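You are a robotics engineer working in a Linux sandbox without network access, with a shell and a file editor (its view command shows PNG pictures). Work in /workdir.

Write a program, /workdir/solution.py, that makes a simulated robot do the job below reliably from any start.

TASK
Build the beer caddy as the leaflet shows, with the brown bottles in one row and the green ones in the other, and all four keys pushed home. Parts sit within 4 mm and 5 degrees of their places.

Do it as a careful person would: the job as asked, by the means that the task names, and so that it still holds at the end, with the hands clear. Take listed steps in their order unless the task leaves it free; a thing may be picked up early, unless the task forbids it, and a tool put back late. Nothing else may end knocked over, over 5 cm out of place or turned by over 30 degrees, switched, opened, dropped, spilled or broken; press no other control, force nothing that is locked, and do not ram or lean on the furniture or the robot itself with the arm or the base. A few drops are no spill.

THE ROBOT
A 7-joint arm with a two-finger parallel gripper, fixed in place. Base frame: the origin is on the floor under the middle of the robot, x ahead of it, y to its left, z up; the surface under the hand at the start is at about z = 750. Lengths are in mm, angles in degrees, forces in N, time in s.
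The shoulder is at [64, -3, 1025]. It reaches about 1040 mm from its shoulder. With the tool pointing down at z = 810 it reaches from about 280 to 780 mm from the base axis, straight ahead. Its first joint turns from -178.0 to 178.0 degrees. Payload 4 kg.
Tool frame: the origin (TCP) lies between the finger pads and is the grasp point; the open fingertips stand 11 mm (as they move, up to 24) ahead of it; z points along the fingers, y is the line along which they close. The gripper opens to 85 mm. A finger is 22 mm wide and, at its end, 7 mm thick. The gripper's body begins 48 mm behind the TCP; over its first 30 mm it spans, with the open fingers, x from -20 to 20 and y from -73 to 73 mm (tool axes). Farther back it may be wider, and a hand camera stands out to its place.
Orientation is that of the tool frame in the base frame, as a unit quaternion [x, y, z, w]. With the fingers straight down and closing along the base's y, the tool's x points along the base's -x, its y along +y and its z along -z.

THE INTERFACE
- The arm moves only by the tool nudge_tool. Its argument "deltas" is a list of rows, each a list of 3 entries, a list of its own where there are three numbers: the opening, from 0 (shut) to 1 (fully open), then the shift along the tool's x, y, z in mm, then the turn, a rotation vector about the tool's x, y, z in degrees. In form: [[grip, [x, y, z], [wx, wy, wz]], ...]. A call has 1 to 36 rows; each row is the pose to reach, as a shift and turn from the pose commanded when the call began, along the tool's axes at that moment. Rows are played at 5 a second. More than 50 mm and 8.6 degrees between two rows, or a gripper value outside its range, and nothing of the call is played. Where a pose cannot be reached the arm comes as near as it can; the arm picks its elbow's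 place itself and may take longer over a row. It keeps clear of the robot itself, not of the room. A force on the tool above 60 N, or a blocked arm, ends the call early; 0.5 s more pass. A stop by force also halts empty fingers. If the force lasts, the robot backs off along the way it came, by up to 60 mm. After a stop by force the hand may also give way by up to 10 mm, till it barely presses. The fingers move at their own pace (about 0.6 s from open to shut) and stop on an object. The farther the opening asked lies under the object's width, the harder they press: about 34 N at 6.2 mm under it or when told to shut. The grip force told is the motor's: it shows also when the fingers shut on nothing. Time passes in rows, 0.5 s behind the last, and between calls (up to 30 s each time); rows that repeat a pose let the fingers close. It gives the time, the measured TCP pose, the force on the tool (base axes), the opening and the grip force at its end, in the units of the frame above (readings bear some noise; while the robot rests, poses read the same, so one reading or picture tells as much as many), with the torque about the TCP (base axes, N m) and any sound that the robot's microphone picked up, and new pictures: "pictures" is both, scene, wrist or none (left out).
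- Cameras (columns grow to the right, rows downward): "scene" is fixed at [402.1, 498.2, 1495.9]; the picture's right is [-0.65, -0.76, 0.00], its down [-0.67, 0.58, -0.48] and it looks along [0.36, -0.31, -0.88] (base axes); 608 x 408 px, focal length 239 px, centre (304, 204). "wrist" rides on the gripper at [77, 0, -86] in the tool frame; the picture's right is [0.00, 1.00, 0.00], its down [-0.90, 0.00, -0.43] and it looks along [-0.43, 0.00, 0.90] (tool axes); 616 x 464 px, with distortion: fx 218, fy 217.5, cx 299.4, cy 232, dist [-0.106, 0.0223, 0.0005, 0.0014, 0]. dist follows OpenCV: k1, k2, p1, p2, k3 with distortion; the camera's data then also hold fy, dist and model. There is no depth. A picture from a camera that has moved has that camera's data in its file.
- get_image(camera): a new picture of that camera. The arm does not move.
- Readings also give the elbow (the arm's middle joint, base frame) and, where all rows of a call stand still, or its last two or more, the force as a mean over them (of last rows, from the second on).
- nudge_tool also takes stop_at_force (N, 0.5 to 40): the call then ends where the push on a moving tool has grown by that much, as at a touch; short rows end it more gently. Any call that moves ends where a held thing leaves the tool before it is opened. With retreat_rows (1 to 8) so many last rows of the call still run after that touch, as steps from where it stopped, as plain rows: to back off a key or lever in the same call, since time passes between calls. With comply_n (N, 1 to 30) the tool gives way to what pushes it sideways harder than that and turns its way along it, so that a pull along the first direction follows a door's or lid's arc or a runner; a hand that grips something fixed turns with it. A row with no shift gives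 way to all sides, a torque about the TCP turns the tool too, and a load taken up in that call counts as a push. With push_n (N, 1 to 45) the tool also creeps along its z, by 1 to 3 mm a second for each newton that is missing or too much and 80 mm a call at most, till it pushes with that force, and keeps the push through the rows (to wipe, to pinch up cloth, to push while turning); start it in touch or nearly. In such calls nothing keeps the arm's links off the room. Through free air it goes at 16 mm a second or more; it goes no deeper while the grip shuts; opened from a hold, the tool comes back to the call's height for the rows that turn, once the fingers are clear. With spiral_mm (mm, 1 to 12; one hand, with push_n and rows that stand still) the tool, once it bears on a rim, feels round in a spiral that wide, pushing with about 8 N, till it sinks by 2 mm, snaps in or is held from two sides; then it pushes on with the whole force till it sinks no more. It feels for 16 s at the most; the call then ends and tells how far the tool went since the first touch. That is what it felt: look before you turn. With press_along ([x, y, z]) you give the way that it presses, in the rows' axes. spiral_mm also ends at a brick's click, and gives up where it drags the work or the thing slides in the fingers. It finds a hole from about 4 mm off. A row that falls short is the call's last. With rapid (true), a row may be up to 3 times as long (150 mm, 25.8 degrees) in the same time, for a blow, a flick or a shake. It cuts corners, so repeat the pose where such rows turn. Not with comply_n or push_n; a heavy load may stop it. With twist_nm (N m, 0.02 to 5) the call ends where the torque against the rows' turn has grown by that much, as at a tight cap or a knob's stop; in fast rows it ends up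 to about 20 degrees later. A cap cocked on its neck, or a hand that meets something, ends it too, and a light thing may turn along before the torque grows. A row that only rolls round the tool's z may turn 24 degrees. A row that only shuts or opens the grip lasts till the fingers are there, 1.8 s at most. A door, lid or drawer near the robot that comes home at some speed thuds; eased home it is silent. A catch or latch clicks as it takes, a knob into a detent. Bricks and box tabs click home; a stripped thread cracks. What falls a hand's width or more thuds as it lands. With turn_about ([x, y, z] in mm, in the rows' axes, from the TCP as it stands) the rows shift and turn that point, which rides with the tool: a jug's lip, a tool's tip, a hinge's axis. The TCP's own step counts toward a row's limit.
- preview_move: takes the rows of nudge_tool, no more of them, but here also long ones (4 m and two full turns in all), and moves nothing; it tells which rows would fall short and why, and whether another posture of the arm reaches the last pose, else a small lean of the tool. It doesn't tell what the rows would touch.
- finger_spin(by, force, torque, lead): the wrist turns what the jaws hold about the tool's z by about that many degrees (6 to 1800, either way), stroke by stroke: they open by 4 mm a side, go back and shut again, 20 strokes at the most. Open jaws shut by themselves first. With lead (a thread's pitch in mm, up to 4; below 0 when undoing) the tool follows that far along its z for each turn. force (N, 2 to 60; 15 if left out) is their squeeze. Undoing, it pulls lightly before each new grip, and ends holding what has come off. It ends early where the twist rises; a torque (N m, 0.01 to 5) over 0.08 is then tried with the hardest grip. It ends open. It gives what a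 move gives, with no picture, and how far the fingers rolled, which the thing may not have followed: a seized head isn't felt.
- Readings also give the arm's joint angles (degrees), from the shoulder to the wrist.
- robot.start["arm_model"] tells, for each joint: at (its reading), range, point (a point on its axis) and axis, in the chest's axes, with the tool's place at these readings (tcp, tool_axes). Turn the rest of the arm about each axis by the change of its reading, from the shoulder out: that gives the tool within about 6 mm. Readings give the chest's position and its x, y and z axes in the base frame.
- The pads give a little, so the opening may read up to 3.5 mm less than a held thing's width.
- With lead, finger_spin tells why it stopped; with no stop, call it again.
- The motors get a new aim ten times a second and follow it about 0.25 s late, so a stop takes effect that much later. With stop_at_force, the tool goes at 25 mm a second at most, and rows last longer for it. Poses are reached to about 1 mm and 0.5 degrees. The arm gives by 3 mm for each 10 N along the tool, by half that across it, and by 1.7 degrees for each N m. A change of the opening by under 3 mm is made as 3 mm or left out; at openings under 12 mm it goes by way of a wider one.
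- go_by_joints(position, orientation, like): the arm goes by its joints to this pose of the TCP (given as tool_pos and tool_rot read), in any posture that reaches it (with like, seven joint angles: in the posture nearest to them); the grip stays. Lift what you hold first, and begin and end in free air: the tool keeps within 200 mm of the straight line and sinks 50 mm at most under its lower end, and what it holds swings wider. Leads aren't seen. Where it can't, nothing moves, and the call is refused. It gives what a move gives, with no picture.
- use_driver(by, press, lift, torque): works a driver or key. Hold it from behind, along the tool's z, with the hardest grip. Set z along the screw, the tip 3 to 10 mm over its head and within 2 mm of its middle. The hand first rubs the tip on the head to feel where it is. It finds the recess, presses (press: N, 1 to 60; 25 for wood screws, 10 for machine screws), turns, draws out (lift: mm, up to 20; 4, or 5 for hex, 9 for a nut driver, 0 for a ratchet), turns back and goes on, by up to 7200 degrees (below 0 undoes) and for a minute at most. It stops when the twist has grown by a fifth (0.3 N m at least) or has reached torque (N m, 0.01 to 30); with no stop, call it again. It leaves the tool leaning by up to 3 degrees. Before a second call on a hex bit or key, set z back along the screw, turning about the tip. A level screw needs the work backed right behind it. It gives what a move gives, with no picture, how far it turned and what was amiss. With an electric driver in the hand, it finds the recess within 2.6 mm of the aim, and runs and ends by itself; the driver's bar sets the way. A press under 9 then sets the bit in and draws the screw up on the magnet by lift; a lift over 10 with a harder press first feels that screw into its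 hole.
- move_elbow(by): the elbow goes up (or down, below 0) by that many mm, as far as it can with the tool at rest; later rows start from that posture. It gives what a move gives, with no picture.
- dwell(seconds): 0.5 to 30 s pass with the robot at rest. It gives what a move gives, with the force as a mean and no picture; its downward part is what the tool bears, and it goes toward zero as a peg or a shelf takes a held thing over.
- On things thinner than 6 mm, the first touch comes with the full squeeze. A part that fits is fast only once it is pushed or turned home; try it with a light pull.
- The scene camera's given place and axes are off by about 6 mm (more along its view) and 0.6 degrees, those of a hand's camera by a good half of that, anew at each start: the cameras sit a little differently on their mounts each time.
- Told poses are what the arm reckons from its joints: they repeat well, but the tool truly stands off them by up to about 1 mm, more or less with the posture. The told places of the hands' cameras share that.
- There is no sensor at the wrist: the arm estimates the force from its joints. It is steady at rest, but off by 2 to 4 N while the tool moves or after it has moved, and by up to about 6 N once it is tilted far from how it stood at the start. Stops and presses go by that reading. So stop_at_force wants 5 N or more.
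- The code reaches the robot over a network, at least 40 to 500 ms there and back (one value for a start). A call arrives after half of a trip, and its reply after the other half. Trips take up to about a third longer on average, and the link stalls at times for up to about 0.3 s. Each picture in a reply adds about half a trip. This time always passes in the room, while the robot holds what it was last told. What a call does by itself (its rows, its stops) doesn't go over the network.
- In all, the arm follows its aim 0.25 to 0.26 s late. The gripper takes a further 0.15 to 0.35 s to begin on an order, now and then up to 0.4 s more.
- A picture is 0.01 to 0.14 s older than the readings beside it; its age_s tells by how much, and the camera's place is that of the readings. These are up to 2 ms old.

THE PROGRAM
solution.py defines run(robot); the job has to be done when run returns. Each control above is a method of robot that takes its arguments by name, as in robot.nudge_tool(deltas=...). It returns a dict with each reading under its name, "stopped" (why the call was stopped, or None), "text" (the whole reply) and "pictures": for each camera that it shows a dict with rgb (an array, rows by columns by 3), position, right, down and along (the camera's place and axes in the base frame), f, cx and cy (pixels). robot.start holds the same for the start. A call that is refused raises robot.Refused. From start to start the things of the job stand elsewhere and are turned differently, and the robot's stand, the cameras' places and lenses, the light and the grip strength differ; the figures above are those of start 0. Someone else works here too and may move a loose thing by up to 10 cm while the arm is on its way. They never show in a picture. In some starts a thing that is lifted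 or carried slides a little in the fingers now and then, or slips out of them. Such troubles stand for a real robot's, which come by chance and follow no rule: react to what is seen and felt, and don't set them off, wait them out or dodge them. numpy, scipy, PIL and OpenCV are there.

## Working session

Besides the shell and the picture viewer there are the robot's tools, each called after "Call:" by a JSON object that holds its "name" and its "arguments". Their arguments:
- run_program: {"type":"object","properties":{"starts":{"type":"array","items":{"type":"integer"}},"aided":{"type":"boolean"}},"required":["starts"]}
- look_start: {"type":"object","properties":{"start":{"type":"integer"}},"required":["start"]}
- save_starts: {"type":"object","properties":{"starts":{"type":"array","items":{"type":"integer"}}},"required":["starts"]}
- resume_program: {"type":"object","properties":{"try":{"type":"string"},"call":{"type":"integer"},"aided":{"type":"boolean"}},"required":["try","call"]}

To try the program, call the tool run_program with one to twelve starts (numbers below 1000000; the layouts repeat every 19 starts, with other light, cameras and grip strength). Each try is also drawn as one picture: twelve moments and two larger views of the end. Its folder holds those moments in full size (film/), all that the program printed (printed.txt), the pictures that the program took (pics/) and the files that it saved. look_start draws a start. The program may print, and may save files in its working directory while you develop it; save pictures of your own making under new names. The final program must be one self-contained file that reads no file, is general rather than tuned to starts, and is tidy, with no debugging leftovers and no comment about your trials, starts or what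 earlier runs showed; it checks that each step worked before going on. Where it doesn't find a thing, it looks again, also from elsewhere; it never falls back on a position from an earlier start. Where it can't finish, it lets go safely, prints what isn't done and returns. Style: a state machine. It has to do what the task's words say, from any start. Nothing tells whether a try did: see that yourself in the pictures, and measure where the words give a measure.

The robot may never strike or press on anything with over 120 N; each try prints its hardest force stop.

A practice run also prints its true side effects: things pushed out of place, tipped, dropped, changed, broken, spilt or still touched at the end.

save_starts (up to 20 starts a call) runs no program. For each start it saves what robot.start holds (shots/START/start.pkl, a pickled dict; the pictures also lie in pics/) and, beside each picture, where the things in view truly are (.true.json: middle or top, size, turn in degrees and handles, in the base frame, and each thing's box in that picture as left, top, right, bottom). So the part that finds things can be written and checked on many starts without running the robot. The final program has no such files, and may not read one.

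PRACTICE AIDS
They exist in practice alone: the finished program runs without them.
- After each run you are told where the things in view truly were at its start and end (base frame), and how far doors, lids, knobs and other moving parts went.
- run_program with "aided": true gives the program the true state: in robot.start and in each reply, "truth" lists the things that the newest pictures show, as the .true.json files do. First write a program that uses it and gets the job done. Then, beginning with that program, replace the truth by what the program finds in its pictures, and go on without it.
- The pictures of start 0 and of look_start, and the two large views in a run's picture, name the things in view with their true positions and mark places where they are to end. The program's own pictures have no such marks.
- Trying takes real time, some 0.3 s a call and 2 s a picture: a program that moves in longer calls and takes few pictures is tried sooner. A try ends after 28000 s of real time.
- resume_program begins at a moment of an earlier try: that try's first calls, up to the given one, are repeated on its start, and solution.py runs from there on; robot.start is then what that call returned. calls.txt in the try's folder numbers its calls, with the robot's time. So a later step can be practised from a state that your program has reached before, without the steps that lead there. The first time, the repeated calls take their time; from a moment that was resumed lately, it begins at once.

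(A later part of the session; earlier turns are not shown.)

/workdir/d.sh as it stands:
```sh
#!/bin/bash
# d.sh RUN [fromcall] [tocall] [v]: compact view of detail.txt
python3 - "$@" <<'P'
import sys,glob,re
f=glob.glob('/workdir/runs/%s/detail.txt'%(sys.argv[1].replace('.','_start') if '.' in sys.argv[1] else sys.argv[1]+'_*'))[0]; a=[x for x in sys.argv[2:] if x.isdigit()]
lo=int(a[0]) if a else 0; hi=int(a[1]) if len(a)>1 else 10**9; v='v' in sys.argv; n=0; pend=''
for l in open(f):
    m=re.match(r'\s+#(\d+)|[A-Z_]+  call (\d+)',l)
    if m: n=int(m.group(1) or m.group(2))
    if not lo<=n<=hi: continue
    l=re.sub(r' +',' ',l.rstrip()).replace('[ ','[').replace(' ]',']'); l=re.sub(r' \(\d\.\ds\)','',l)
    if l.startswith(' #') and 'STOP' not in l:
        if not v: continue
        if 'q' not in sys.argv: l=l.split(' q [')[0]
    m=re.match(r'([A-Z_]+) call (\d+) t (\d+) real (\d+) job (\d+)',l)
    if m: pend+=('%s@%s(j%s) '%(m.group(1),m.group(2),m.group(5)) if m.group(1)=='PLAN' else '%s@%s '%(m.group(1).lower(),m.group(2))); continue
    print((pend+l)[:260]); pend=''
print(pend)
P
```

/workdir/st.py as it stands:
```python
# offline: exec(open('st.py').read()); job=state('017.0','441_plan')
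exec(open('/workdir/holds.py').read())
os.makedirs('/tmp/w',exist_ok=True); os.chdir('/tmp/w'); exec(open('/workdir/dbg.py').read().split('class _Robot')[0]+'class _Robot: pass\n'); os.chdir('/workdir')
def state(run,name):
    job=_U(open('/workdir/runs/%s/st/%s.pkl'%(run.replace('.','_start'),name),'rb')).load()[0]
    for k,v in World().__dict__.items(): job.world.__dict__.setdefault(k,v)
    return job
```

```bash
cd /workdir && ./d.sh 018.1 617 632 v | cut -c1-200; echo; ./d.sh 018.2 418 475 v | cut -c1-200 | grep -v "^ #4[3-6][0-9] rows [0-9]* sf None.*w 8[45]" ; echo;  ./d.sh 018.2 752 800 v | cut -c1-200 | grep -v "w 8[45]"; echo; ./d.sh 018.2 835 966 | cut -c1-200; echo; ./d.sh 018.4 438 470 v | cut -c1-200| grep -v "w 8[45]"
```

```text
PLAN@617(j15)  plan handle: handle at [503.2 276. 778.] tilt 0 g0 -> [0. 0. 238.1]
inspect@617 pick@617  #618 rows 24 sf None p [627.4 274.2 842.9] F [1.2 0.9 0.1] w 38.1
 [175] refit pic 619 handle d [-0.8 0.2 -0.1] sh 0.96 n 155 T-est [-0.6 0.2 0.] yaw -0.1 tilt 0/0.0
 #620 rows 2 sf None p [626.6 274.3 843.3] F [0.9 0.4 0.] w 38.1
 #621 rows 8 sf 10 p [626.6 274.6 793.9] F [-0.3 1.4 0.9] w 38.1
 #622 rows 1 sf None p [626.7 274.7 794.2] F [-0.5 1.6 1.7] w 22.0
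 #624 rows 7 sf 25 p [627.4 274.5 839.1] F [-0.2 0.6 0.3] w 22.0
carry@624  #625 rows 31 sf None p [421.6 -388.4 1022.] F [0.9 0.5 0.4] w 22.0
 [177] slide pic 626 SLID [-0.7 -0.8 2.4] sh 0.67 n 71 T-est [-1. 1.3 5.] yaw 0.2 tilt 0/2.6
TROUBLE the handle has slid in the fingers
recover@626  #627 rows 5 sf 30 p [421.7 -388.5 1037.8] F [0.4 1.6 0.3] w 22.0
carry@627  #628 rows 29 sf None p [627.6 274. 855.] F [1. 1.4 1.1] w 0.0
 #628 STOP stopped in row 29: the held thing left the tool; the command [1. 1.4 1.1]
TROUBLE the arm was stopped on its way
recover@628  #629 rows 1 sf None p [627.5 274. 855.] F [1.1 1.4 1.] w 38.1
 #630 rows 5 sf 30 p [627.1 273.9 869.9] F [-0.3 0.9 1.3] w 38.1
survey@630  #631 rows 24 sf None p [470.5 -150.2 1130.] F [0.3 1.4 1.1] w 38.1


PLAN@418(j11)  plan brown bottle: brown bottle at [643. 26.6 775.5] tilt 89 g5 -> [0. 33. 26.]
inspect@418  #419 rows 12 sf None p [633.4 9.4 885.3] F [1.8 -0.3 1.4] w 78.9
 #421 rows 35 sf None p [652.1 43.9 885.5] F [0.3 -1.6 0.4] w 78.9
 [126] refit pic 422 brown bottle d [0.9 0.1 -0.8 -0.8 -0. 0.4] sh 0.65 n 183 T-est [-2.1 1.1 1.8] yaw - tilt 90/88.6
 plan brown bottle: brown bottle at [644. 26.7 774.8] tilt 88 g5 -> [0. 33. 26.]
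pick@422  #423 rows 20 sf None p [648.1 -101.7 813.5] F [1.7 0.7 0.4] w 78.9
 #424 rows elbow 62 p [648.1 -101.4 813.7]
 [127] refit pic 425 brown bottle d [0.3 -0.2 1.9 1.3 0. -0.4] sh 0.70 n 99 T-est [-0.3 0.7 1.5] yaw - tilt 90/89.8
 #426 rows 2 sf None p [646.4 -102.6 811.6] F [1.4 -0.7 0.] w 51.9
 #427 rows 8 sf 10 p [647.3 -61.7 783.] F [3.5 -0.7 -0.3] w 51.9
 #428 rows 1 sf None p [647.2 -61.8 782.9] F [3.5 -0.4 -0.3] w 25.5
 #430 rows 7 sf 25 p [647.4 -62. 827.9] F [2.1 -0.1 -2.7] w 25.5
carry@430  #431 rows 25 sf None p [397. -44.2 1173.9] F [0.3 -2.1 -3.1] w 25.5
 UNEXPECTED amber ale bottle [410.0, -67.0, 1085.0] yaw -23.0 tilt 17 off 21
 [129] slide pic 432 SLID [-2.1 -0.6 5.9] sh 0.48 n 105 T-est [28.6 0.4 1.] yaw - tilt 17/6.3
TROUBLE the brown bottle has slid in the fingers
recover@432  #433 rows 5 sf 30 p [397.1 -44.1 1188.6] F [0.3 -3. -4.6] w 25.5
carry@433  #434 rows 24 sf None p [648.3 -60.9 846.6] F [1.7 -2.2 1.9] w 0.0
 #434 STOP stopped in row 24: the held thing left the tool; the command [1.7 -2.2 1.9]
TROUBLE the arm was stopped on its way
recover@434  #435 rows 1 sf None p [648.3 -60.7 846.9] F [1.7 0.1 0.7] w 52.8
 #436 rows 5 sf 30 p [648.6 -61.1 862.1] F [1.1 0.1 -0.7] w 52.8
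survey@436  #437 rows 16 sf None p [429.7 -279.9 1130.] F [0.9 -0.3 0.1] w 52.8
 UNEXPECTED amber ale bottle [660.0, -13.0, 845.0] yaw -44.0 tilt 0 off 80
 #439 rows 9 sf None p [450.4 1. 1129.5] F [1.3 -1.7 1.5] w 52.8
 #441 rows 10 sf None p [430.4 329.8 1128.9] F [1.8 -0.5 0.4] w 52.8
 #443 rows 5 sf None p [429.9 469.8 1110.4] F [1.4 -0.9 1.1] w 52.8
 #445 rows 12 sf None p [540. 330. 1080.] F [0.7 -0.5 1.9] w 52.8
 #447 rows 8 sf None p [600.5 59.8 1080.2] F [0.5 -0.8 0.8] w 52.8
 #449 rows 11 sf None p [470.2 180.5 1130.2] F [1.7 -1.3 0.] w 52.8
 #451 rows 10 sf None p [470.1 -150.6 1129.9] F [2. -0.7 0.2] w 52.8
 [130] key pic 452 score 0.79 at [563.1 117.1 761.] z [0. 100. 0.] T-est [0.4 -0. 1.3] yaw -0.3 tilt 90/90.0
 [131] key pic 452 score 0.98 at [397.1 187.3 780.] z [0. 0. 100.] T-est [-1.4 -0.8 0.] yaw -0.8 tilt 0/0.0
 [132] stock pic 452 ['handl 479,222 t0', 'brown 660,-12 t0', 'green 478,378 t0', 'green 593,396 t0', 'green 394,398 t0', 'key 397,187 t0', 'key 563,117 t90']
PLAN@452(j11)  plan brown bottle: brown bottle at [660.3 -12.1 845.5] tilt 0 g0 -> [0. 33. 26.]
inspect@452 pick@452  #453 rows 11 sf None p [659.9 -11.9 986.] F [0.4 -1.5 0.4] w 52.8
 [133] refit pic 454 brown bottle d [-0.4 0.5] sh 0.63 n 82 T-est [0. -1.5 -0.5] yaw - tilt 0/0.0
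 #455 rows 2 sf None p [660.4 -11.3 986.2] F [0.2 -2.1 0.3] w 52.8
 #456 rows 8 sf 10 p [660.1 -11.5 935.5] F [0.1 0.2 1.6] w 52.8
 #457 rows 1 sf None p [660.1 -11.7 935.9] F [-0.3 0.1 1.5] w 26.4
 #459 rows 7 sf 25 p [660.3 -11.8 981.] F [1. -0.7 -5.2] w 26.4
carry@459  #460 rows 35 sf None p [399.7 -48.3 1175.1] F [1.1 -1.1 -4.2] w 26.1
 [135] slide pic 461 SLID [0.1 1.5 -2.3] sh 0.62 n 74 T-est [-2.4 1.6 0.8] yaw - tilt 1/2.3
 #462 rows 2 sf None p [400.4 -50.1 1178.2] F [0.2 -0.4 -4.8] w 26.1
 [136] slide pic 463 SLID [0.7 0.1 1.7] sh 0.68 n 74 T-est [0.5 1.2 0.7] yaw - tilt 1/1.4
 #464 rows 2 sf None p [399.9 -50.3 1177.5] F [0.6 -0.4 -3.9] w 26.1
 [137] slide pic 465 still sh 0.55 n 74 T-est [0.6 1.3 1.5] yaw - tilt 1/0.4
 #466 rows 18 sf 15 p [410.2 -50.2 1061.2] F [-0.7 -1.5 -3.2] w 26.1
align@466  [138] slide pic 467 SLID [0.1 -1. -0.3] sh 0.67 n 74 T-est [1.3 1. 0.8] yaw - tilt 1/0.1
 [139] hold pic 467 xzp [-0. -0.1 -0.4] cad [0.5 0.3 -0.3 -0. 0.] sh 0.74 n 70 sup 0.77 T-est [0.8 0.9 0.7] yaw - tilt 1/0.4 | T-est [-2. -1.2 0.3]
insert@467  #468 rows 3 sf 14 p [409.6 -49.6 1054.9] F [0.2 -1.8 -3.1] w 26.1
 #469 rows 2 sf 14 p [409.7 -49.6 1054.5] F [0.2 -1.7 -3.2] w 26.1
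 #470 rows 10 sf 14 p [410.5 -49.7 1045.3] F [0.6 -1.5 -2.7] w 26.1
 #471 rows 5 sf 14 p [409.7 -49.8 1025.] F [0.8 -1.2 -2.3] w 26.1
 #472 rows 10 sf 14 p [410.3 -50. 1015.9] F [1.6 -0.3 -2.6] w 26.1
 #473 rows 14 sf 12 p [410.3 -49.8 967.1] F [0.3 -1.2 -3.] w 26.1
 #474 rows 4 sf 16.0 p [410.4 -50.2 961.9] F [-0.2 -2.2 2.8] w 26.1
 touch beyond 0.2
 #475 rows 2 sf None p [410.2 -50.1 962.] F [0.2 -1.6 -2.5] w 26.1
release@475 

PLAN@752(j16)  plan handle key: key at [397.1 187.8 780.] tilt 0 g0 -> [115.4 0. 232.]
inspect@752  #753 rows 14 sf None p [379.6 197. 890.3] F [1.1 -1.2 1.4] w 38.4
 #755 rows 17 sf None p [414.5 198.2 890.4] F [1.4 0.1 0.2] w 38.4
 [215] key pic 756 score 0.98 at [397.4 187.9 780.] z [0. 0. 100.] T-est [-1. -0.4 0.] yaw -2.0 tilt 0/0.0
pick@756  #757 rows 36 sf None p [391.6 180.7 890.] F [1. -1.9 1.7] w 38.4
 #758 rows 3 sf None p [398.7 181.2 856.8] F [-0.1 -0.8 2.5] w 38.4
 [216] refit pic 759 key d [0.1 0.4 -1.2] sh 0.89 n 66 T-est [-1.3 -0.4 0.] yaw -0.7 tilt 0/0.0
 #760 rows 2 sf None p [398. 182.1 857.4] F [0.7 -0.7 2.] w 34.5
 #761 rows 8 sf 10 p [397.6 181.5 807.] F [0.2 -2.3 1.1] w 34.5
 #762 rows 1 sf None p [397.6 181.6 807.2] F [0.1 -2.3 1.1] w 21.9
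 #764 rows 7 sf 25 p [397.9 181.3 848.4] F [0.1 -0.4 -0.1] w 0.0
 #764 STOP stopped in row 6: the held thing left the tool; the commande [0.1 -0.4 -0.1]
TROUBLE the hand touched something
recover@764  #765 rows 1 sf None p [398. 181.6 848.7] F [0.7 -0.4 0.] w 33.9
 #766 rows 3 sf 30 p [398. 182. 851.9] F [0.7 -0.2 -1.1] w 33.9
survey@766  #767 rows 25 sf None p [470.6 -150.6 1129.] F [1.6 0.6 0.7] w 33.9
 #769 rows 10 sf None p [469.2 180.6 1130.] F [0.4 -1. 1.2] w 33.9
 #771 rows 11 sf None p [600.5 59.2 1080.2] F [0. 0. 0.5] w 33.9
 #773 rows 8 sf None p [539.4 330.7 1080.3] F [1. -1.7 1.2] w 33.9
 #775 rows 12 sf None p [429.5 470.1 1109.2] F [1.3 -1.7 1.7] w 33.9
 #777 rows 5 sf None p [430.4 329.2 1129.8] F [0.4 0.7 0.8] w 33.9
 #779 rows 10 sf None p [450.1 -0.4 1130.3] F [1.2 0. 0.9] w 33.9
 #781 rows 9 sf None p [430.2 -279.7 1130.1] F [1.3 0.2 1.7] w 33.9
 [218] key pic 782 score 0.77 at [562.9 117.1 761.] z [0. 100. 0.] T-est [0.6 -0. 1.4] yaw -0.1 tilt 90/90.0
 [219] key pic 782 score 0.92 at [397.2 187.1 780.] z [0. 0. 100.] T-est [-1.2 -0.7 0.] yaw -1.4 tilt 0/0.0
 [220] key pic 782 score 0.92 at [397.2 187.1 780.] z [0. 0. 100.] T-est [-1.2 -0.7 0.] yaw -1.4 tilt 0/0.0
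 [221] stock pic 782 ['key 397,187 t0', 'key 562,117 t90']
PLAN@782(j16)  plan handle key: key at [397.2 187.1 780.] tilt 0 g0 -> [115.4 0. 232.]
inspect@782  #783 rows 24 sf None p [377.9 186.4 890.] F [0.5 -0.6 1.6] w 33.9
 #785 rows 25 sf None p [414.5 197.2 890.] F [1.2 -0.4 1.4] w 33.9
 [222] key pic 786 score 0.93 at [398.2 187.5 780.] z [0. 0. 100.] T-est [-1.5 0.2 0.] yaw 2.3 tilt 0/0.0
 plan handle key: key at [398.2 187.5 780.] tilt 0 g0 -> [115.4 0. 232.]
pick@786  #787 rows 29 sf None p [398.4 180.6 856.3] F [1. -1.1 2.] w 33.9
 [223] refit pic 788 key d [-0.5 0.3 1.7] sh 0.91 n 70 T-est [-1.8 -0.2 0.] yaw 0.6 tilt 0/0.0
 #789 rows 2 sf None p [398.3 181. 857.7] F [0.3 -1.1 2.] w 33.9
 #790 rows 8 sf 10 p [397.2 181.6 806.6] F [1.3 0.4 2.7] w 33.9
 #791 rows 1 sf None p [397.4 181.8 806.9] F [1.5 0.4 3.2] w 21.9
 #793 rows 7 sf 25 p [398.2 181.4 852.6] F [0.7 0.2 0.4] w 21.9
carry@793  #794 rows 36 sf None p [433.6 111.6 1085.1] F [1.3 0.5 1.7] w 21.9
 #795 rows 7 sf None p [442.1 95.5 1085.9] F [0.9 0.5 1.] w 21.9
 [225] slide pic 796 SLID [1.2 -0. -0.5] sh 0.95 n 42 T-est [-0.5 0. -0.1] yaw 0.6 tilt 1/0.5
 #797 rows 2 sf None p [442.2 94. 1086.1] F [0.6 1.1 0.6] w 21.9
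 [226] slide pic 798 still sh 0.95 n 42 T-est [0. 0.1 -0.3] yaw -0.3 tilt 1/0.5
 #799 rows 6 sf 15 p [442.4 74.8 1060.5] F [0.2 0.9 2.5] w 21.9
align@799  [227] slide pic 800 SLID [0.1 0.8 -0.2] sh 0.93 n 42 T-est [0.8 -0.8 1.2] yaw -0.3 tilt 1/0.1
 [228] hold pic 800 xzp [-0.3 -0.3 0.1] cad [0.4 0.3 0.2 -0.1 0.9] sh 0.60 n 26 sup 0.87 T-est [1.1 -1. 0.9] yaw -0.3 tilt 1/0.2 | T-est [-1.9 -1.5 -0.2]
insert@800 

PLAN@835(j17)  plan handle key: key at [330.3 549.6 772.] tilt 0 g0 -> [-115.4 0. 232.]
inspect@835  [237] key pic 839 score 0.88 at [330. 550.3 772.] z [0. 0. 100.] T-est [-0.6 -1.5 0.] yaw 1.0 tilt 0/0.0
pick@839  [238] refit pic 841 key d [-0.6 -1.1 0.2] sh 0.84 n 62 T-est [-0.6 1.5 0.] yaw 0.8 tilt 0/0.0
carry@846  [240] slide pic 848 SLID [-0.8 -0.5 0.3] sh 1.00 n 41 T-est [2.1 -0.1 -0.5] yaw 0.7 tilt 1/0.2
TROUBLE the key has slid in the fingers
recover@848 carry@849  [241] slide pic 852 SLID [0.7 0.8 -0.2] sh 1.00 n 41 T-est [0.8 -1. -0.1] yaw -0.2 tilt 1/0.1
 [242] slide pic 854 still sh 1.00 n 41 T-est [1.5 -0.5 -0.2] yaw -0.2 tilt 1/0.1
align@855  [243] slide pic 856 still sh 1.00 n 41 T-est [1.8 -1.2 0.5] yaw -0.2 tilt 0/0.1
 [244] hold pic 856 xzp [1.2 0.7 -0.2] cad [-0.7 0.1 0.1 -0.1 0.] sh 0.69 n 29 sup 0.90 T-est [0.7 -1.5 1.1] yaw -0.2 tilt 0/0.3 | T-est [-1.1 -1.1 -0.1]
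insert@856  touch beyond 0.7
release@864 survey@866  [245] key pic 883 score 0.76 at [329.4 550.3 772.] z [0. 0. 100.] T-est [-0.2 -2. 0.] yaw 3.9 tilt 0/0.0
 [246] stock pic 883 ['key 329,550 t0']
PLAN@883(j17)  plan handle key: key at [329.4 550.3 772.] tilt 0 g0 -> [-115.4 0. 232.]
inspect@883  [247] key pic 887 score 0.98 at [329.5 550.4 772.] z [0. 0. 100.] T-est [-0.4 -2. 0.] yaw -0.6 tilt 0/0.0
pick@887  [248] refit pic 889 key d [-0.4 -1. -0.6] sh 0.74 n 58 T-est [0.7 -1.7 0.] yaw 0.0 tilt 0/0.0
carry@894  #895 STOP stopped in row 17: the held thing left the tool; the command {'heard': 'thud'} [0.8 0. 1.7]
TROUBLE the arm was stopped on its way
recover@895 survey@897  UNEXPECTED wedge key [378.0, 377.0, 769.0] yaw 8.0 tilt 90 off 179
 [250] key pic 913 score 0.99 at [376.7 379.4 769.] z [0. 100. 0.] T-est [0.9 -0. 2.5] yaw -0.4 tilt 90/90.0
 [251] stock pic 913 ['key 376,379 t90']
PLAN@913(j17)  plan set down the key: key at [376.7 379.4 769.] tilt 90 g149 -> [330. 475. 750.]
inspect@913  [252] key pic 917 score 1.05 at [377.1 378.5 769.] z [0. 100. 0.] T-est [0.7 -0. 1.6] yaw -1.2 tilt 90/90.0
pick@917  [253] refit pic 919 key d [0.1 0.5 -1.4] sh 0.75 n 54 T-est [0.5 -0. 2.1] yaw 0.2 tilt 90/90.0
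carry@924  [255] slide pic 927 SLID [0.1 2.2 -0.8] sh 1.00 n 23 T-est [-0.3 3.1 2.8] yaw -0.1 tilt 0/0.8
 [256] slide pic 929 still sh 1.00 n 23 T-est [0.3 2.2 2.9] yaw -0.2 tilt 1/0.3
align@930  [257] slide pic 931 still sh 1.00 n 23 T-est [-0.3 2.4 2.5] yaw -0.2 tilt 1/0.2
 [258] hold pic 931 xzp [-0.4 0.1 0.1] cad [0. 0. 0. 0. 0.] sh 0.76 n 19 sup 0.67 T-est [-0.3 2.3 2.8] yaw -0.2 tilt 1/0.3 | T-est [-1.6 -1.3 0.]
insert@931  touch beyond 2.9
release@937 PLAN@939(j17)  plan handle key: key at [330.1 475.1 772.] tilt 0 g0 -> [-115.4 0. 232.]
inspect@939  [259] key pic 943 score 0.86 at [331.2 474.9 772.] z [0. 0. 100.] T-est [-0.3 -1.1 0.] yaw 0.1 tilt 0/0.0
pick@943  [260] refit pic 945 key d [-1.1 -1.2 -0.1] sh 0.84 n 62 T-est [-1.4 1.3 0.] yaw 0.2 tilt 0/0.0
carry@950  [262] slide pic 952 SLID [-0.6 -0.9 0.3] sh 0.88 n 42 T-est [2.1 0.3 -0.2] yaw -0.5 tilt 1/0.7
 [263] slide pic 954 still sh 0.98 n 42 T-est [2.1 0.4 -0.3] yaw -0.5 tilt 1/0.0
align@955  [264] slide pic 956 still sh 0.95 n 42 T-est [2. 0.2 -0.6] yaw -0.5 tilt 1/0.0
 [265] hold pic 956 xzp [1.1 1.1 -0.1] cad [-0.2 -0.3 0.5 -0.1 0.2] sh 0.80 n 35 sup 0.83 T-est [0.9 0.1 0.4] yaw -0.5 tilt 1/0.1 | T-est [-1.4 -0.9 -0.5]
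insert@956  touch beyond 0.9
release@962 verify@964  [266] seat pic 965 d [0.1 -0.3 -0.7 0. 0.2 0.1] cad [-0.3 0.1 0.4 0.1 0.2] sh 0.87 n 45 err 0.18 T-est [1.4 0.1 0.2] yaw -0.4 tilt 0/0.2
PLAN@965(j18) finish@965 

PLAN@438(j13)  plan green bottle: green bottle at [368.7 339.2 853.5] tilt 0 g0 -> [-65.6 -33. 26.]
inspect@438 pick@438  #439 rows 36 sf None p [359.3 304.4 1068.4] F [0.7 -0.5 3.4] w 52.4
 #440 rows 5 sf None p [368.2 339.3 993.8] F [2.2 -0.4 1.9] w 52.4
 [132] refit pic 441 green bottle d [-0.8 0.7] sh 0.56 n 74 T?
 #442 rows 2 sf None p [367.8 340.6 994.3] F [2.1 0.5 1.9] w 52.4
 #443 rows 8 sf 10 p [367.3 339.7 944.4] F [2.2 0. 2.3] w 52.4
 #444 rows 1 sf None p [367.4 339.7 944.7] F [1. -0.6 1.8] w 26.8
 #446 rows 7 sf 25 p [367.5 340.5 983.2] F [-0.9 -0.8 0.1] w 0.0
 #446 STOP stopped in row 6: the held thing left the tool; the commande [-0.9 -0.8 0.1]
TROUBLE the hand touched something
recover@446  #447 rows 1 sf None p [367.5 340.7 983.3] F [-0.8 -1.4 0.3] w 52.4
 #448 rows 3 sf 30 p [367.9 339.3 989.] F [-1.7 2.2 0.7] w 52.4
survey@448  #449 rows 22 sf None p [430.8 -280. 1130.6] F [0.2 1.3 2.5] w 52.4
 #451 rows 9 sf None p [449.2 0.9 1129.8] F [0.9 -0.6 1.7] w 52.4
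 #453 rows 10 sf None p [429. 330.3 1129.6] F [-0.9 -1.7 1.2] w 52.4
 #455 rows 5 sf None p [429.6 470.1 1109.4] F [1. 0.3 0.3] w 52.4
 #457 rows 12 sf None p [540. 329.6 1079.5] F [0.3 1.4 1.] w 52.4
 #459 rows 8 sf None p [599.6 59.8 1080.8] F [0.1 -0.7 2.7] w 52.4
 #461 rows 11 sf None p [470.5 180.4 1129.9] F [-0.3 -1. 2.4] w 52.4
 #463 rows 10 sf None p [469.7 -150. 1130.6] F [-0.3 -0.2 1.] w 52.4
 [134] key pic 464 score 0.86 at [550.2 248.2 780.] z [0. 0. 100.] T-est [-0.3 -0.2 0.] yaw -0.1 tilt 0/0.0
 [135] key pic 464 score 0.88 at [353.5 130.1 782.] z [0. 0. 100.] T-est [-1.1 0.5 0.] yaw 1.5 tilt 0/0.0
 [136] key pic 464 score 0.91 at [352.8 130. 780.] z [0. 0. 100.] T-est [-1. -0.3 2.] yaw 2.1 tilt 0/0.0
 [137] stock pic 464 ['handl 473,183 t0', 'green 571,318 t0', 'green 365,339 t0', 'key 550,248 t0', 'key 353,130 t0']
PLAN@464(j13)  plan green bottle: green bottle at [365.9 339.6 853.5] tilt 0 g0 -> [-65.6 -33. 26.]
inspect@464 pick@464  #465 rows 36 sf None p [368.8 326.4 1065.7] F [-0.3 -0.8 1.6] w 52.4
 #466 rows 5 sf None p [366. 339.1 994.] F [-0.7 -0.9 3.4] w 52.4
 [138] refit pic 467 green bottle d [1.7 0.] sh 0.57 n 75 T?
 #468 rows 2 sf None p [367.2 339.4 994.3] F [-0.7 0.4 0.6] w 52.4
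 #469 rows 8 sf 10 p [367. 340. 943.9] F [-1.3 -0.4 2.3] w 52.4
 #470 rows 1 sf None p [367. 339.8 944.] F [-1.6 -1.1 2.1] w 26.8
```

```bash
cd /workdir && ls runs/018_start2 runs/018_start2/film; cat runs/018_start2/printed.txt | tail -20; grep -h "left the tool" runs/*/detail.txt | wc -l; grep -c "left the tool" runs/*/detail.txt; grep -c "^PICK" runs/*/detail.txt
```

```text
runs/018_start2:
calls.txt
detail.txt
film
film.png
log.pkl
pics
printed.txt
solution.py
st

runs/018_start2/film:
00_0s.png
01_81s.png
02_134s.png
03_224s.png
04_350s.png
05_558s.png
06_771s.png
07_1007s.png
08_1251s.png
09_1539s.png
10_1910s.png
11_2297s.png
Trouble: the brown bottle is not where it was
Trouble: the brown bottle has slid in the fingers
Trouble: the arm was stopped on its way
Trouble: the handle has slid in the fingers
Trouble: the handle has slid in the fingers
Trouble: the handle has slid in the fingers
Trouble: the handle has slid in the fingers
Trouble: the hand touched something
Trouble: the key has slid in the fingers
Trouble: the arm was stopped on its way
END job 18 calls 966 t 2297 real 2738
7
runs/009_start5/detail.txt:0
runs/010_start5/detail.txt:0
runs/011_start5/detail.txt:0
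runs/012_start5/detail.txt:0
runs/013_start5/detail.txt:0
runs/014_start5/detail.txt:0
runs/015_start5/detail.txt:0
runs/016_start0/detail.txt:0
runs/016_start1/detail.txt:0
runs/016_start2/detail.txt:0
runs/016_start3/detail.txt:0
runs/017_start0/detail.txt:0
runs/017_start1/detail.txt:0
runs/017_start2/detail.txt:2
runs/017_start3/detail.txt:0
runs/018_start1/detail.txt:1
runs/018_start2/detail.txt:3
runs/018_start4/detail.txt:1
runs/018_start6/detail.txt:0
runs/009_start5/detail.txt:1
runs/010_start5/detail.txt:3
runs/011_start5/detail.txt:2
runs/012_start5/detail.txt:5
runs/013_start5/detail.txt:8
runs/014_start5/detail.txt:4
runs/015_start5/detail.txt:4
runs/016_start0/detail.txt:0
runs/016_start1/detail.txt:0
runs/016_start2/detail.txt:0
runs/016_start3/detail.txt:0
runs/017_start0/detail.txt:20
runs/017_start1/detail.txt:14
runs/017_start2/detail.txt:4
runs/017_start3/detail.txt:22
runs/018_start1/detail.txt:33
runs/018_start2/detail.txt:32
runs/018_start4/detail.txt:24
runs/018_start6/detail.txt:24
```

```bash
cd /workdir && grep -B6 -A3 "left the tool" runs/017_start2/detail.txt | cut -c1-220; grep -B1 "#895 STOP" runs/018_start2/detail.txt | cut -c1-200; grep -n "895\|894" runs/018_start2/calls.txt | cut -c1-300; cat runs/017_start2/printed.txt | tail
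```

```text
   #29 rows 2 sf None p [607.6 -22.3 829.3] F [-0.5  0.2  1.2] w 76.5 q [-21  50 -36  81  31  59  15]
   #30 rows 8 sf 10 p [606.5 -21.9 779.1] F [ 0.2 -1.4  1.4] w 76.5 q [-21  54 -34  83  35  53  13]
   #31 rows 1 sf None p [606.8 -21.9 779.6] F [ 0.2 -1.   0.7] w 60.0 q [-21  54 -34  83  35  53  13]
   #32 rows 7 sf 25 p [607.4 -21.5 824.7] F [-0.2 -1.3 -2.3] w 60.0 q [-22  50 -36  81  32  58  15]
CARRY  call 32 t 82 real 96 job 0
   #33 rows 28 sf None p [ 607.2  -21.3 1053.3] F [ 0.1 -1.   0.3] w 7.2 q [-20  39 -40  58  24  91  23]
   #33 STOP stopped in row 7: the held thing left the tool; the commande {'heard': 'thud'} [ 0.1 -1.   0.3]
TROUBLE the arm was stopped on its way
RECOVER  call 33 t 85 real 98 job 0
   #34 rows 1 sf None p [ 607.2  -21.6 1053.8] F [-0.1 -0.8  0.7] w 76.5 q [-20  39 -40  58  24  91  23]
--
   UNEXPECTED caddy end [446.0, -172.0, 905.0] yaw -88.0 tilt 12 off 27
   UNEXPECTED caddy end [427.0, 149.0, 846.0] yaw -90.0 tilt 47 off 82
   [22] hold pic 111 xzp [-0.2 -0.1 -0.1] sd [0.6 0.6 0.3] cad [ 1.5 -1.4  0.   0.7  0.   0. ] sh 0.22 n 47 T-est [-1.1 18.4 20.2] yaw -0.1 tilt 12/1.8 | T-est [-36.3  -1.4  18. ] (0.1s)
RELEASE  call 111 t 248 real 274 job 1
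   #112 rows 1 sf None p [ 441.1 -145.8 1000.2] F [-0.1  0.3  9.2] w 30.0 q [-73   8 -44 115 -15  41  42]
   #113 rows 8 sf 15 p [ 438.8 -148.2 1004.1] F [ 0.2 -1.4 -0.2] w 31.2 q [-73   7 -44 115 -15  41  42]
   #113 STOP stopped in row 1: the held thing left the tool; the commande  [ 0.2 -1.4 -0.2]
TROUBLE the hand touched something
RECOVER  call 113 t 253 real 280 job 1
   #114 rows 11 sf 30 p [ 421.5 -152.3 1050.2] F [-0.4 -1.5  0.5] w 27.6 q [-78   0 -41 111 -21  52  49]
   #895 rows 33 sf None p [ 337.5  271.  1114. ] F [0.8 0.  1.7] w 0.0 q [ 58  10  18  84  -3  86 -30]
   #895 STOP stopped in row 17: the held thing left the tool; the command {'heard': 'thud'} [0.8 0.  1.7]
810:810 1894.8 s nudge_tool
811:811 1895.1 s get_image
894:894 2110.4 s nudge_tool
895:895 2114.8 s nudge_tool
Trouble: no way to take a end
Trouble: no way to take a end
Trouble: no way to take a end
Trouble: no way to take a end
Trouble: no way to take a end
Trouble: no way to take a end
Trouble: no way to take a end
Trouble: no way to take a end
Not done: end, floor key, floor key, side, side, long divider, short divider, short divider, brown bottle, brown bottle, brown bottle, green bottle, green bottle, green bottle, handle, handle key, handle key
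END job 1 calls 250 t 529 real 539
```

```bash
cd /workdir && cat t24.py | head -60; cat dev.py | head -50; nproc; free -g | head -2
```

```text
exec(open('st.py').read())
job=state('017.0','624_plan'); w=job.world; t0=time.time()
tr=plan_transfer(w,w.loose(key_kind),job.jobs[job.done]); print(tr and (tr.step.title,key_kind.grasps.index(tr.grasp),tr.step.way[-1][:3,3],tr.thing.pose@tr.take@tr.grasp.hold),time.time()-t0)
import glob,json,pickle,os,sys
exec(''.join(open(f).read() for f in sorted(glob.glob('/workdir/src/*.py'))))
NOMINAL=shift(77,0,-86); NOMINAL[:3,:3]=np.array([[0,1,0],[-0.9027,0,-0.4303],[-0.4303,0,0.9027]]).T
def loadview(path,mount,opening=85.):
    d=json.load(open(path+'.json')); d['rgb']=cv2.imread(path+'.png')[...,::-1]
    if not isinstance(mount,Camera): c=Camera(); c.mount=mount; mount=c
    v=View(d,mount,None,opening); v.tool=v.told@inv(NOMINAL)
    return v
def overlay(v,things,s=3,crop=None,others=(),pad=25):
    im=cv2.resize(v.rgb[...,::-1].astype('u1'),None,fx=s,fy=s,interpolation=cv2.INTER_CUBIC); al=[]
    for sh,T in things:
        P=carry(T,sh.edges(carry(inv(T),v.eye))[0]); ok=v.sees(P,list(things)+list(others))
        for u in v.pixels(P[ok]):
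            c=((u+.5)*s-.5); al.append(c); cv2.circle(im,(int(c[0]*16),int(c[1]*16)),12,(255,0,255),-1,cv2.LINE_AA,4)
    if crop is None and al:
        al=np.array(al); l,t=np.maximum(al.min(0)-pad*s,0).astype(int); r,b=(al.max(0)+pad*s).astype(int); return im[t:b,l:r]
    if crop is None: return im
    l,t,r,b=[int(c*s) for c in crop]; return im[t:b,l:r]
def tile(ims,cols,out='v/a.png'):
    rows=[]
    for j in range(0,len(ims),cols):
        H=max(i.shape[0] for i in ims[j:j+cols]); rows.append(np.hstack([cv2.copyMakeBorder(i,0,H-i.shape[0],0,4,0) for i in ims[j:j+cols]]))
    W=max(r.shape[1] for r in rows); cv2.imwrite(out,np.vstack([cv2.copyMakeBorder(r,0,4,0,W-r.shape[1],0) for r in rows]))
def rectv(v,T,xr,yr,s=4,grid=10,lab=20,axes=(0,1),gamma=1):
    xs=np.arange(xr[0],xr[1],1/s); ys=np.arange(yr[1],yr[0],-1/s); X,Y=np.meshgrid(xs,ys)
    P=T[:3,3]+X[...,None]*T[:3,axes[0]]+Y[...,None]*T[:3,axes[1]]; u=v.pixels(P).astype('f4')
    im=cv2.remap(v.rgb[...,::-1].astype('u1'),u[...,0],u[...,1],cv2.INTER_CUBIC); im=(255*(im/255.)**gamma).astype('u1')
    if grid:
        ov=im.copy()
        for g in range(int(np.ceil(xr[0]/grid))*grid,int(xr[1])+1,grid): a=int(round((g-xr[0])*s)); cv2.line(ov,(a,0),(a,len(ys)),(255,255,0),1)
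        for g in range(int(np.ceil(yr[0]/grid))*grid,int(yr[1])+1,grid): a=int(round((yr[1]-g)*s)); cv2.line(ov,(0,a),(len(xs),a),(255,255,0),1)
        im=cv2.addWeighted(im,.7,ov,.3,0)
        for g in range(int(np.ceil(xr[0]/lab))*lab,int(xr[1])+1,lab): cv2.putText(im,str(g),(int((g-xr[0])*s)+1,12),0,.42,(255,0,255),1)
        for g in range(int(np.ceil(yr[0]/lab))*lab,int(yr[1])+1,lab): cv2.putText(im,str(g),(1,int((yr[1]-g)*s)-1),0,.42,(255,0,255),1)
    return im
def edge_report(views,shape,T,others=(),reach=2.5,minn=6):
    """per straight edge: least-squares 3D offset of the picture edges"""
    groups={}
    for v in views:
        pts,ways=shape.edges(carry(inv(T),v.eye)); P=carry(T,pts); ok=v.sees(P,[(shape,T)]+list(others))
        if not ok.any(): continue
        tgt,ac,con=find_edges(v,P[ok],ways[ok]@T[:3,:3].T,reach)
        at=v.pixels(P[ok]); r=np.sum((tgt-at)*ac,1)
        J=np.array([np.sum((v.pixels(P[ok]+.1*T[:3,k])-at)*ac,1)/.1 for k in range(3)]).T
        for p,w,ri,j,c in zip(pts[ok],ways[ok],r,J,con):
            if c<8: continue
            w=w*np.sign(w[np.argmax(np.abs(w))]); key=tuple(np.round(np.r_[w,p-w*(p@w)],1)+0.); groups.setdefault(key,[]).append(np.r_[j,ri])
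    for k,g in sorted(groups.items()):
        g=np.array(g)
        if len(g)<minn: continue
2
               total        used        free      shared  buff/cache   available
Mem:               3           0           3           0           0           3
```

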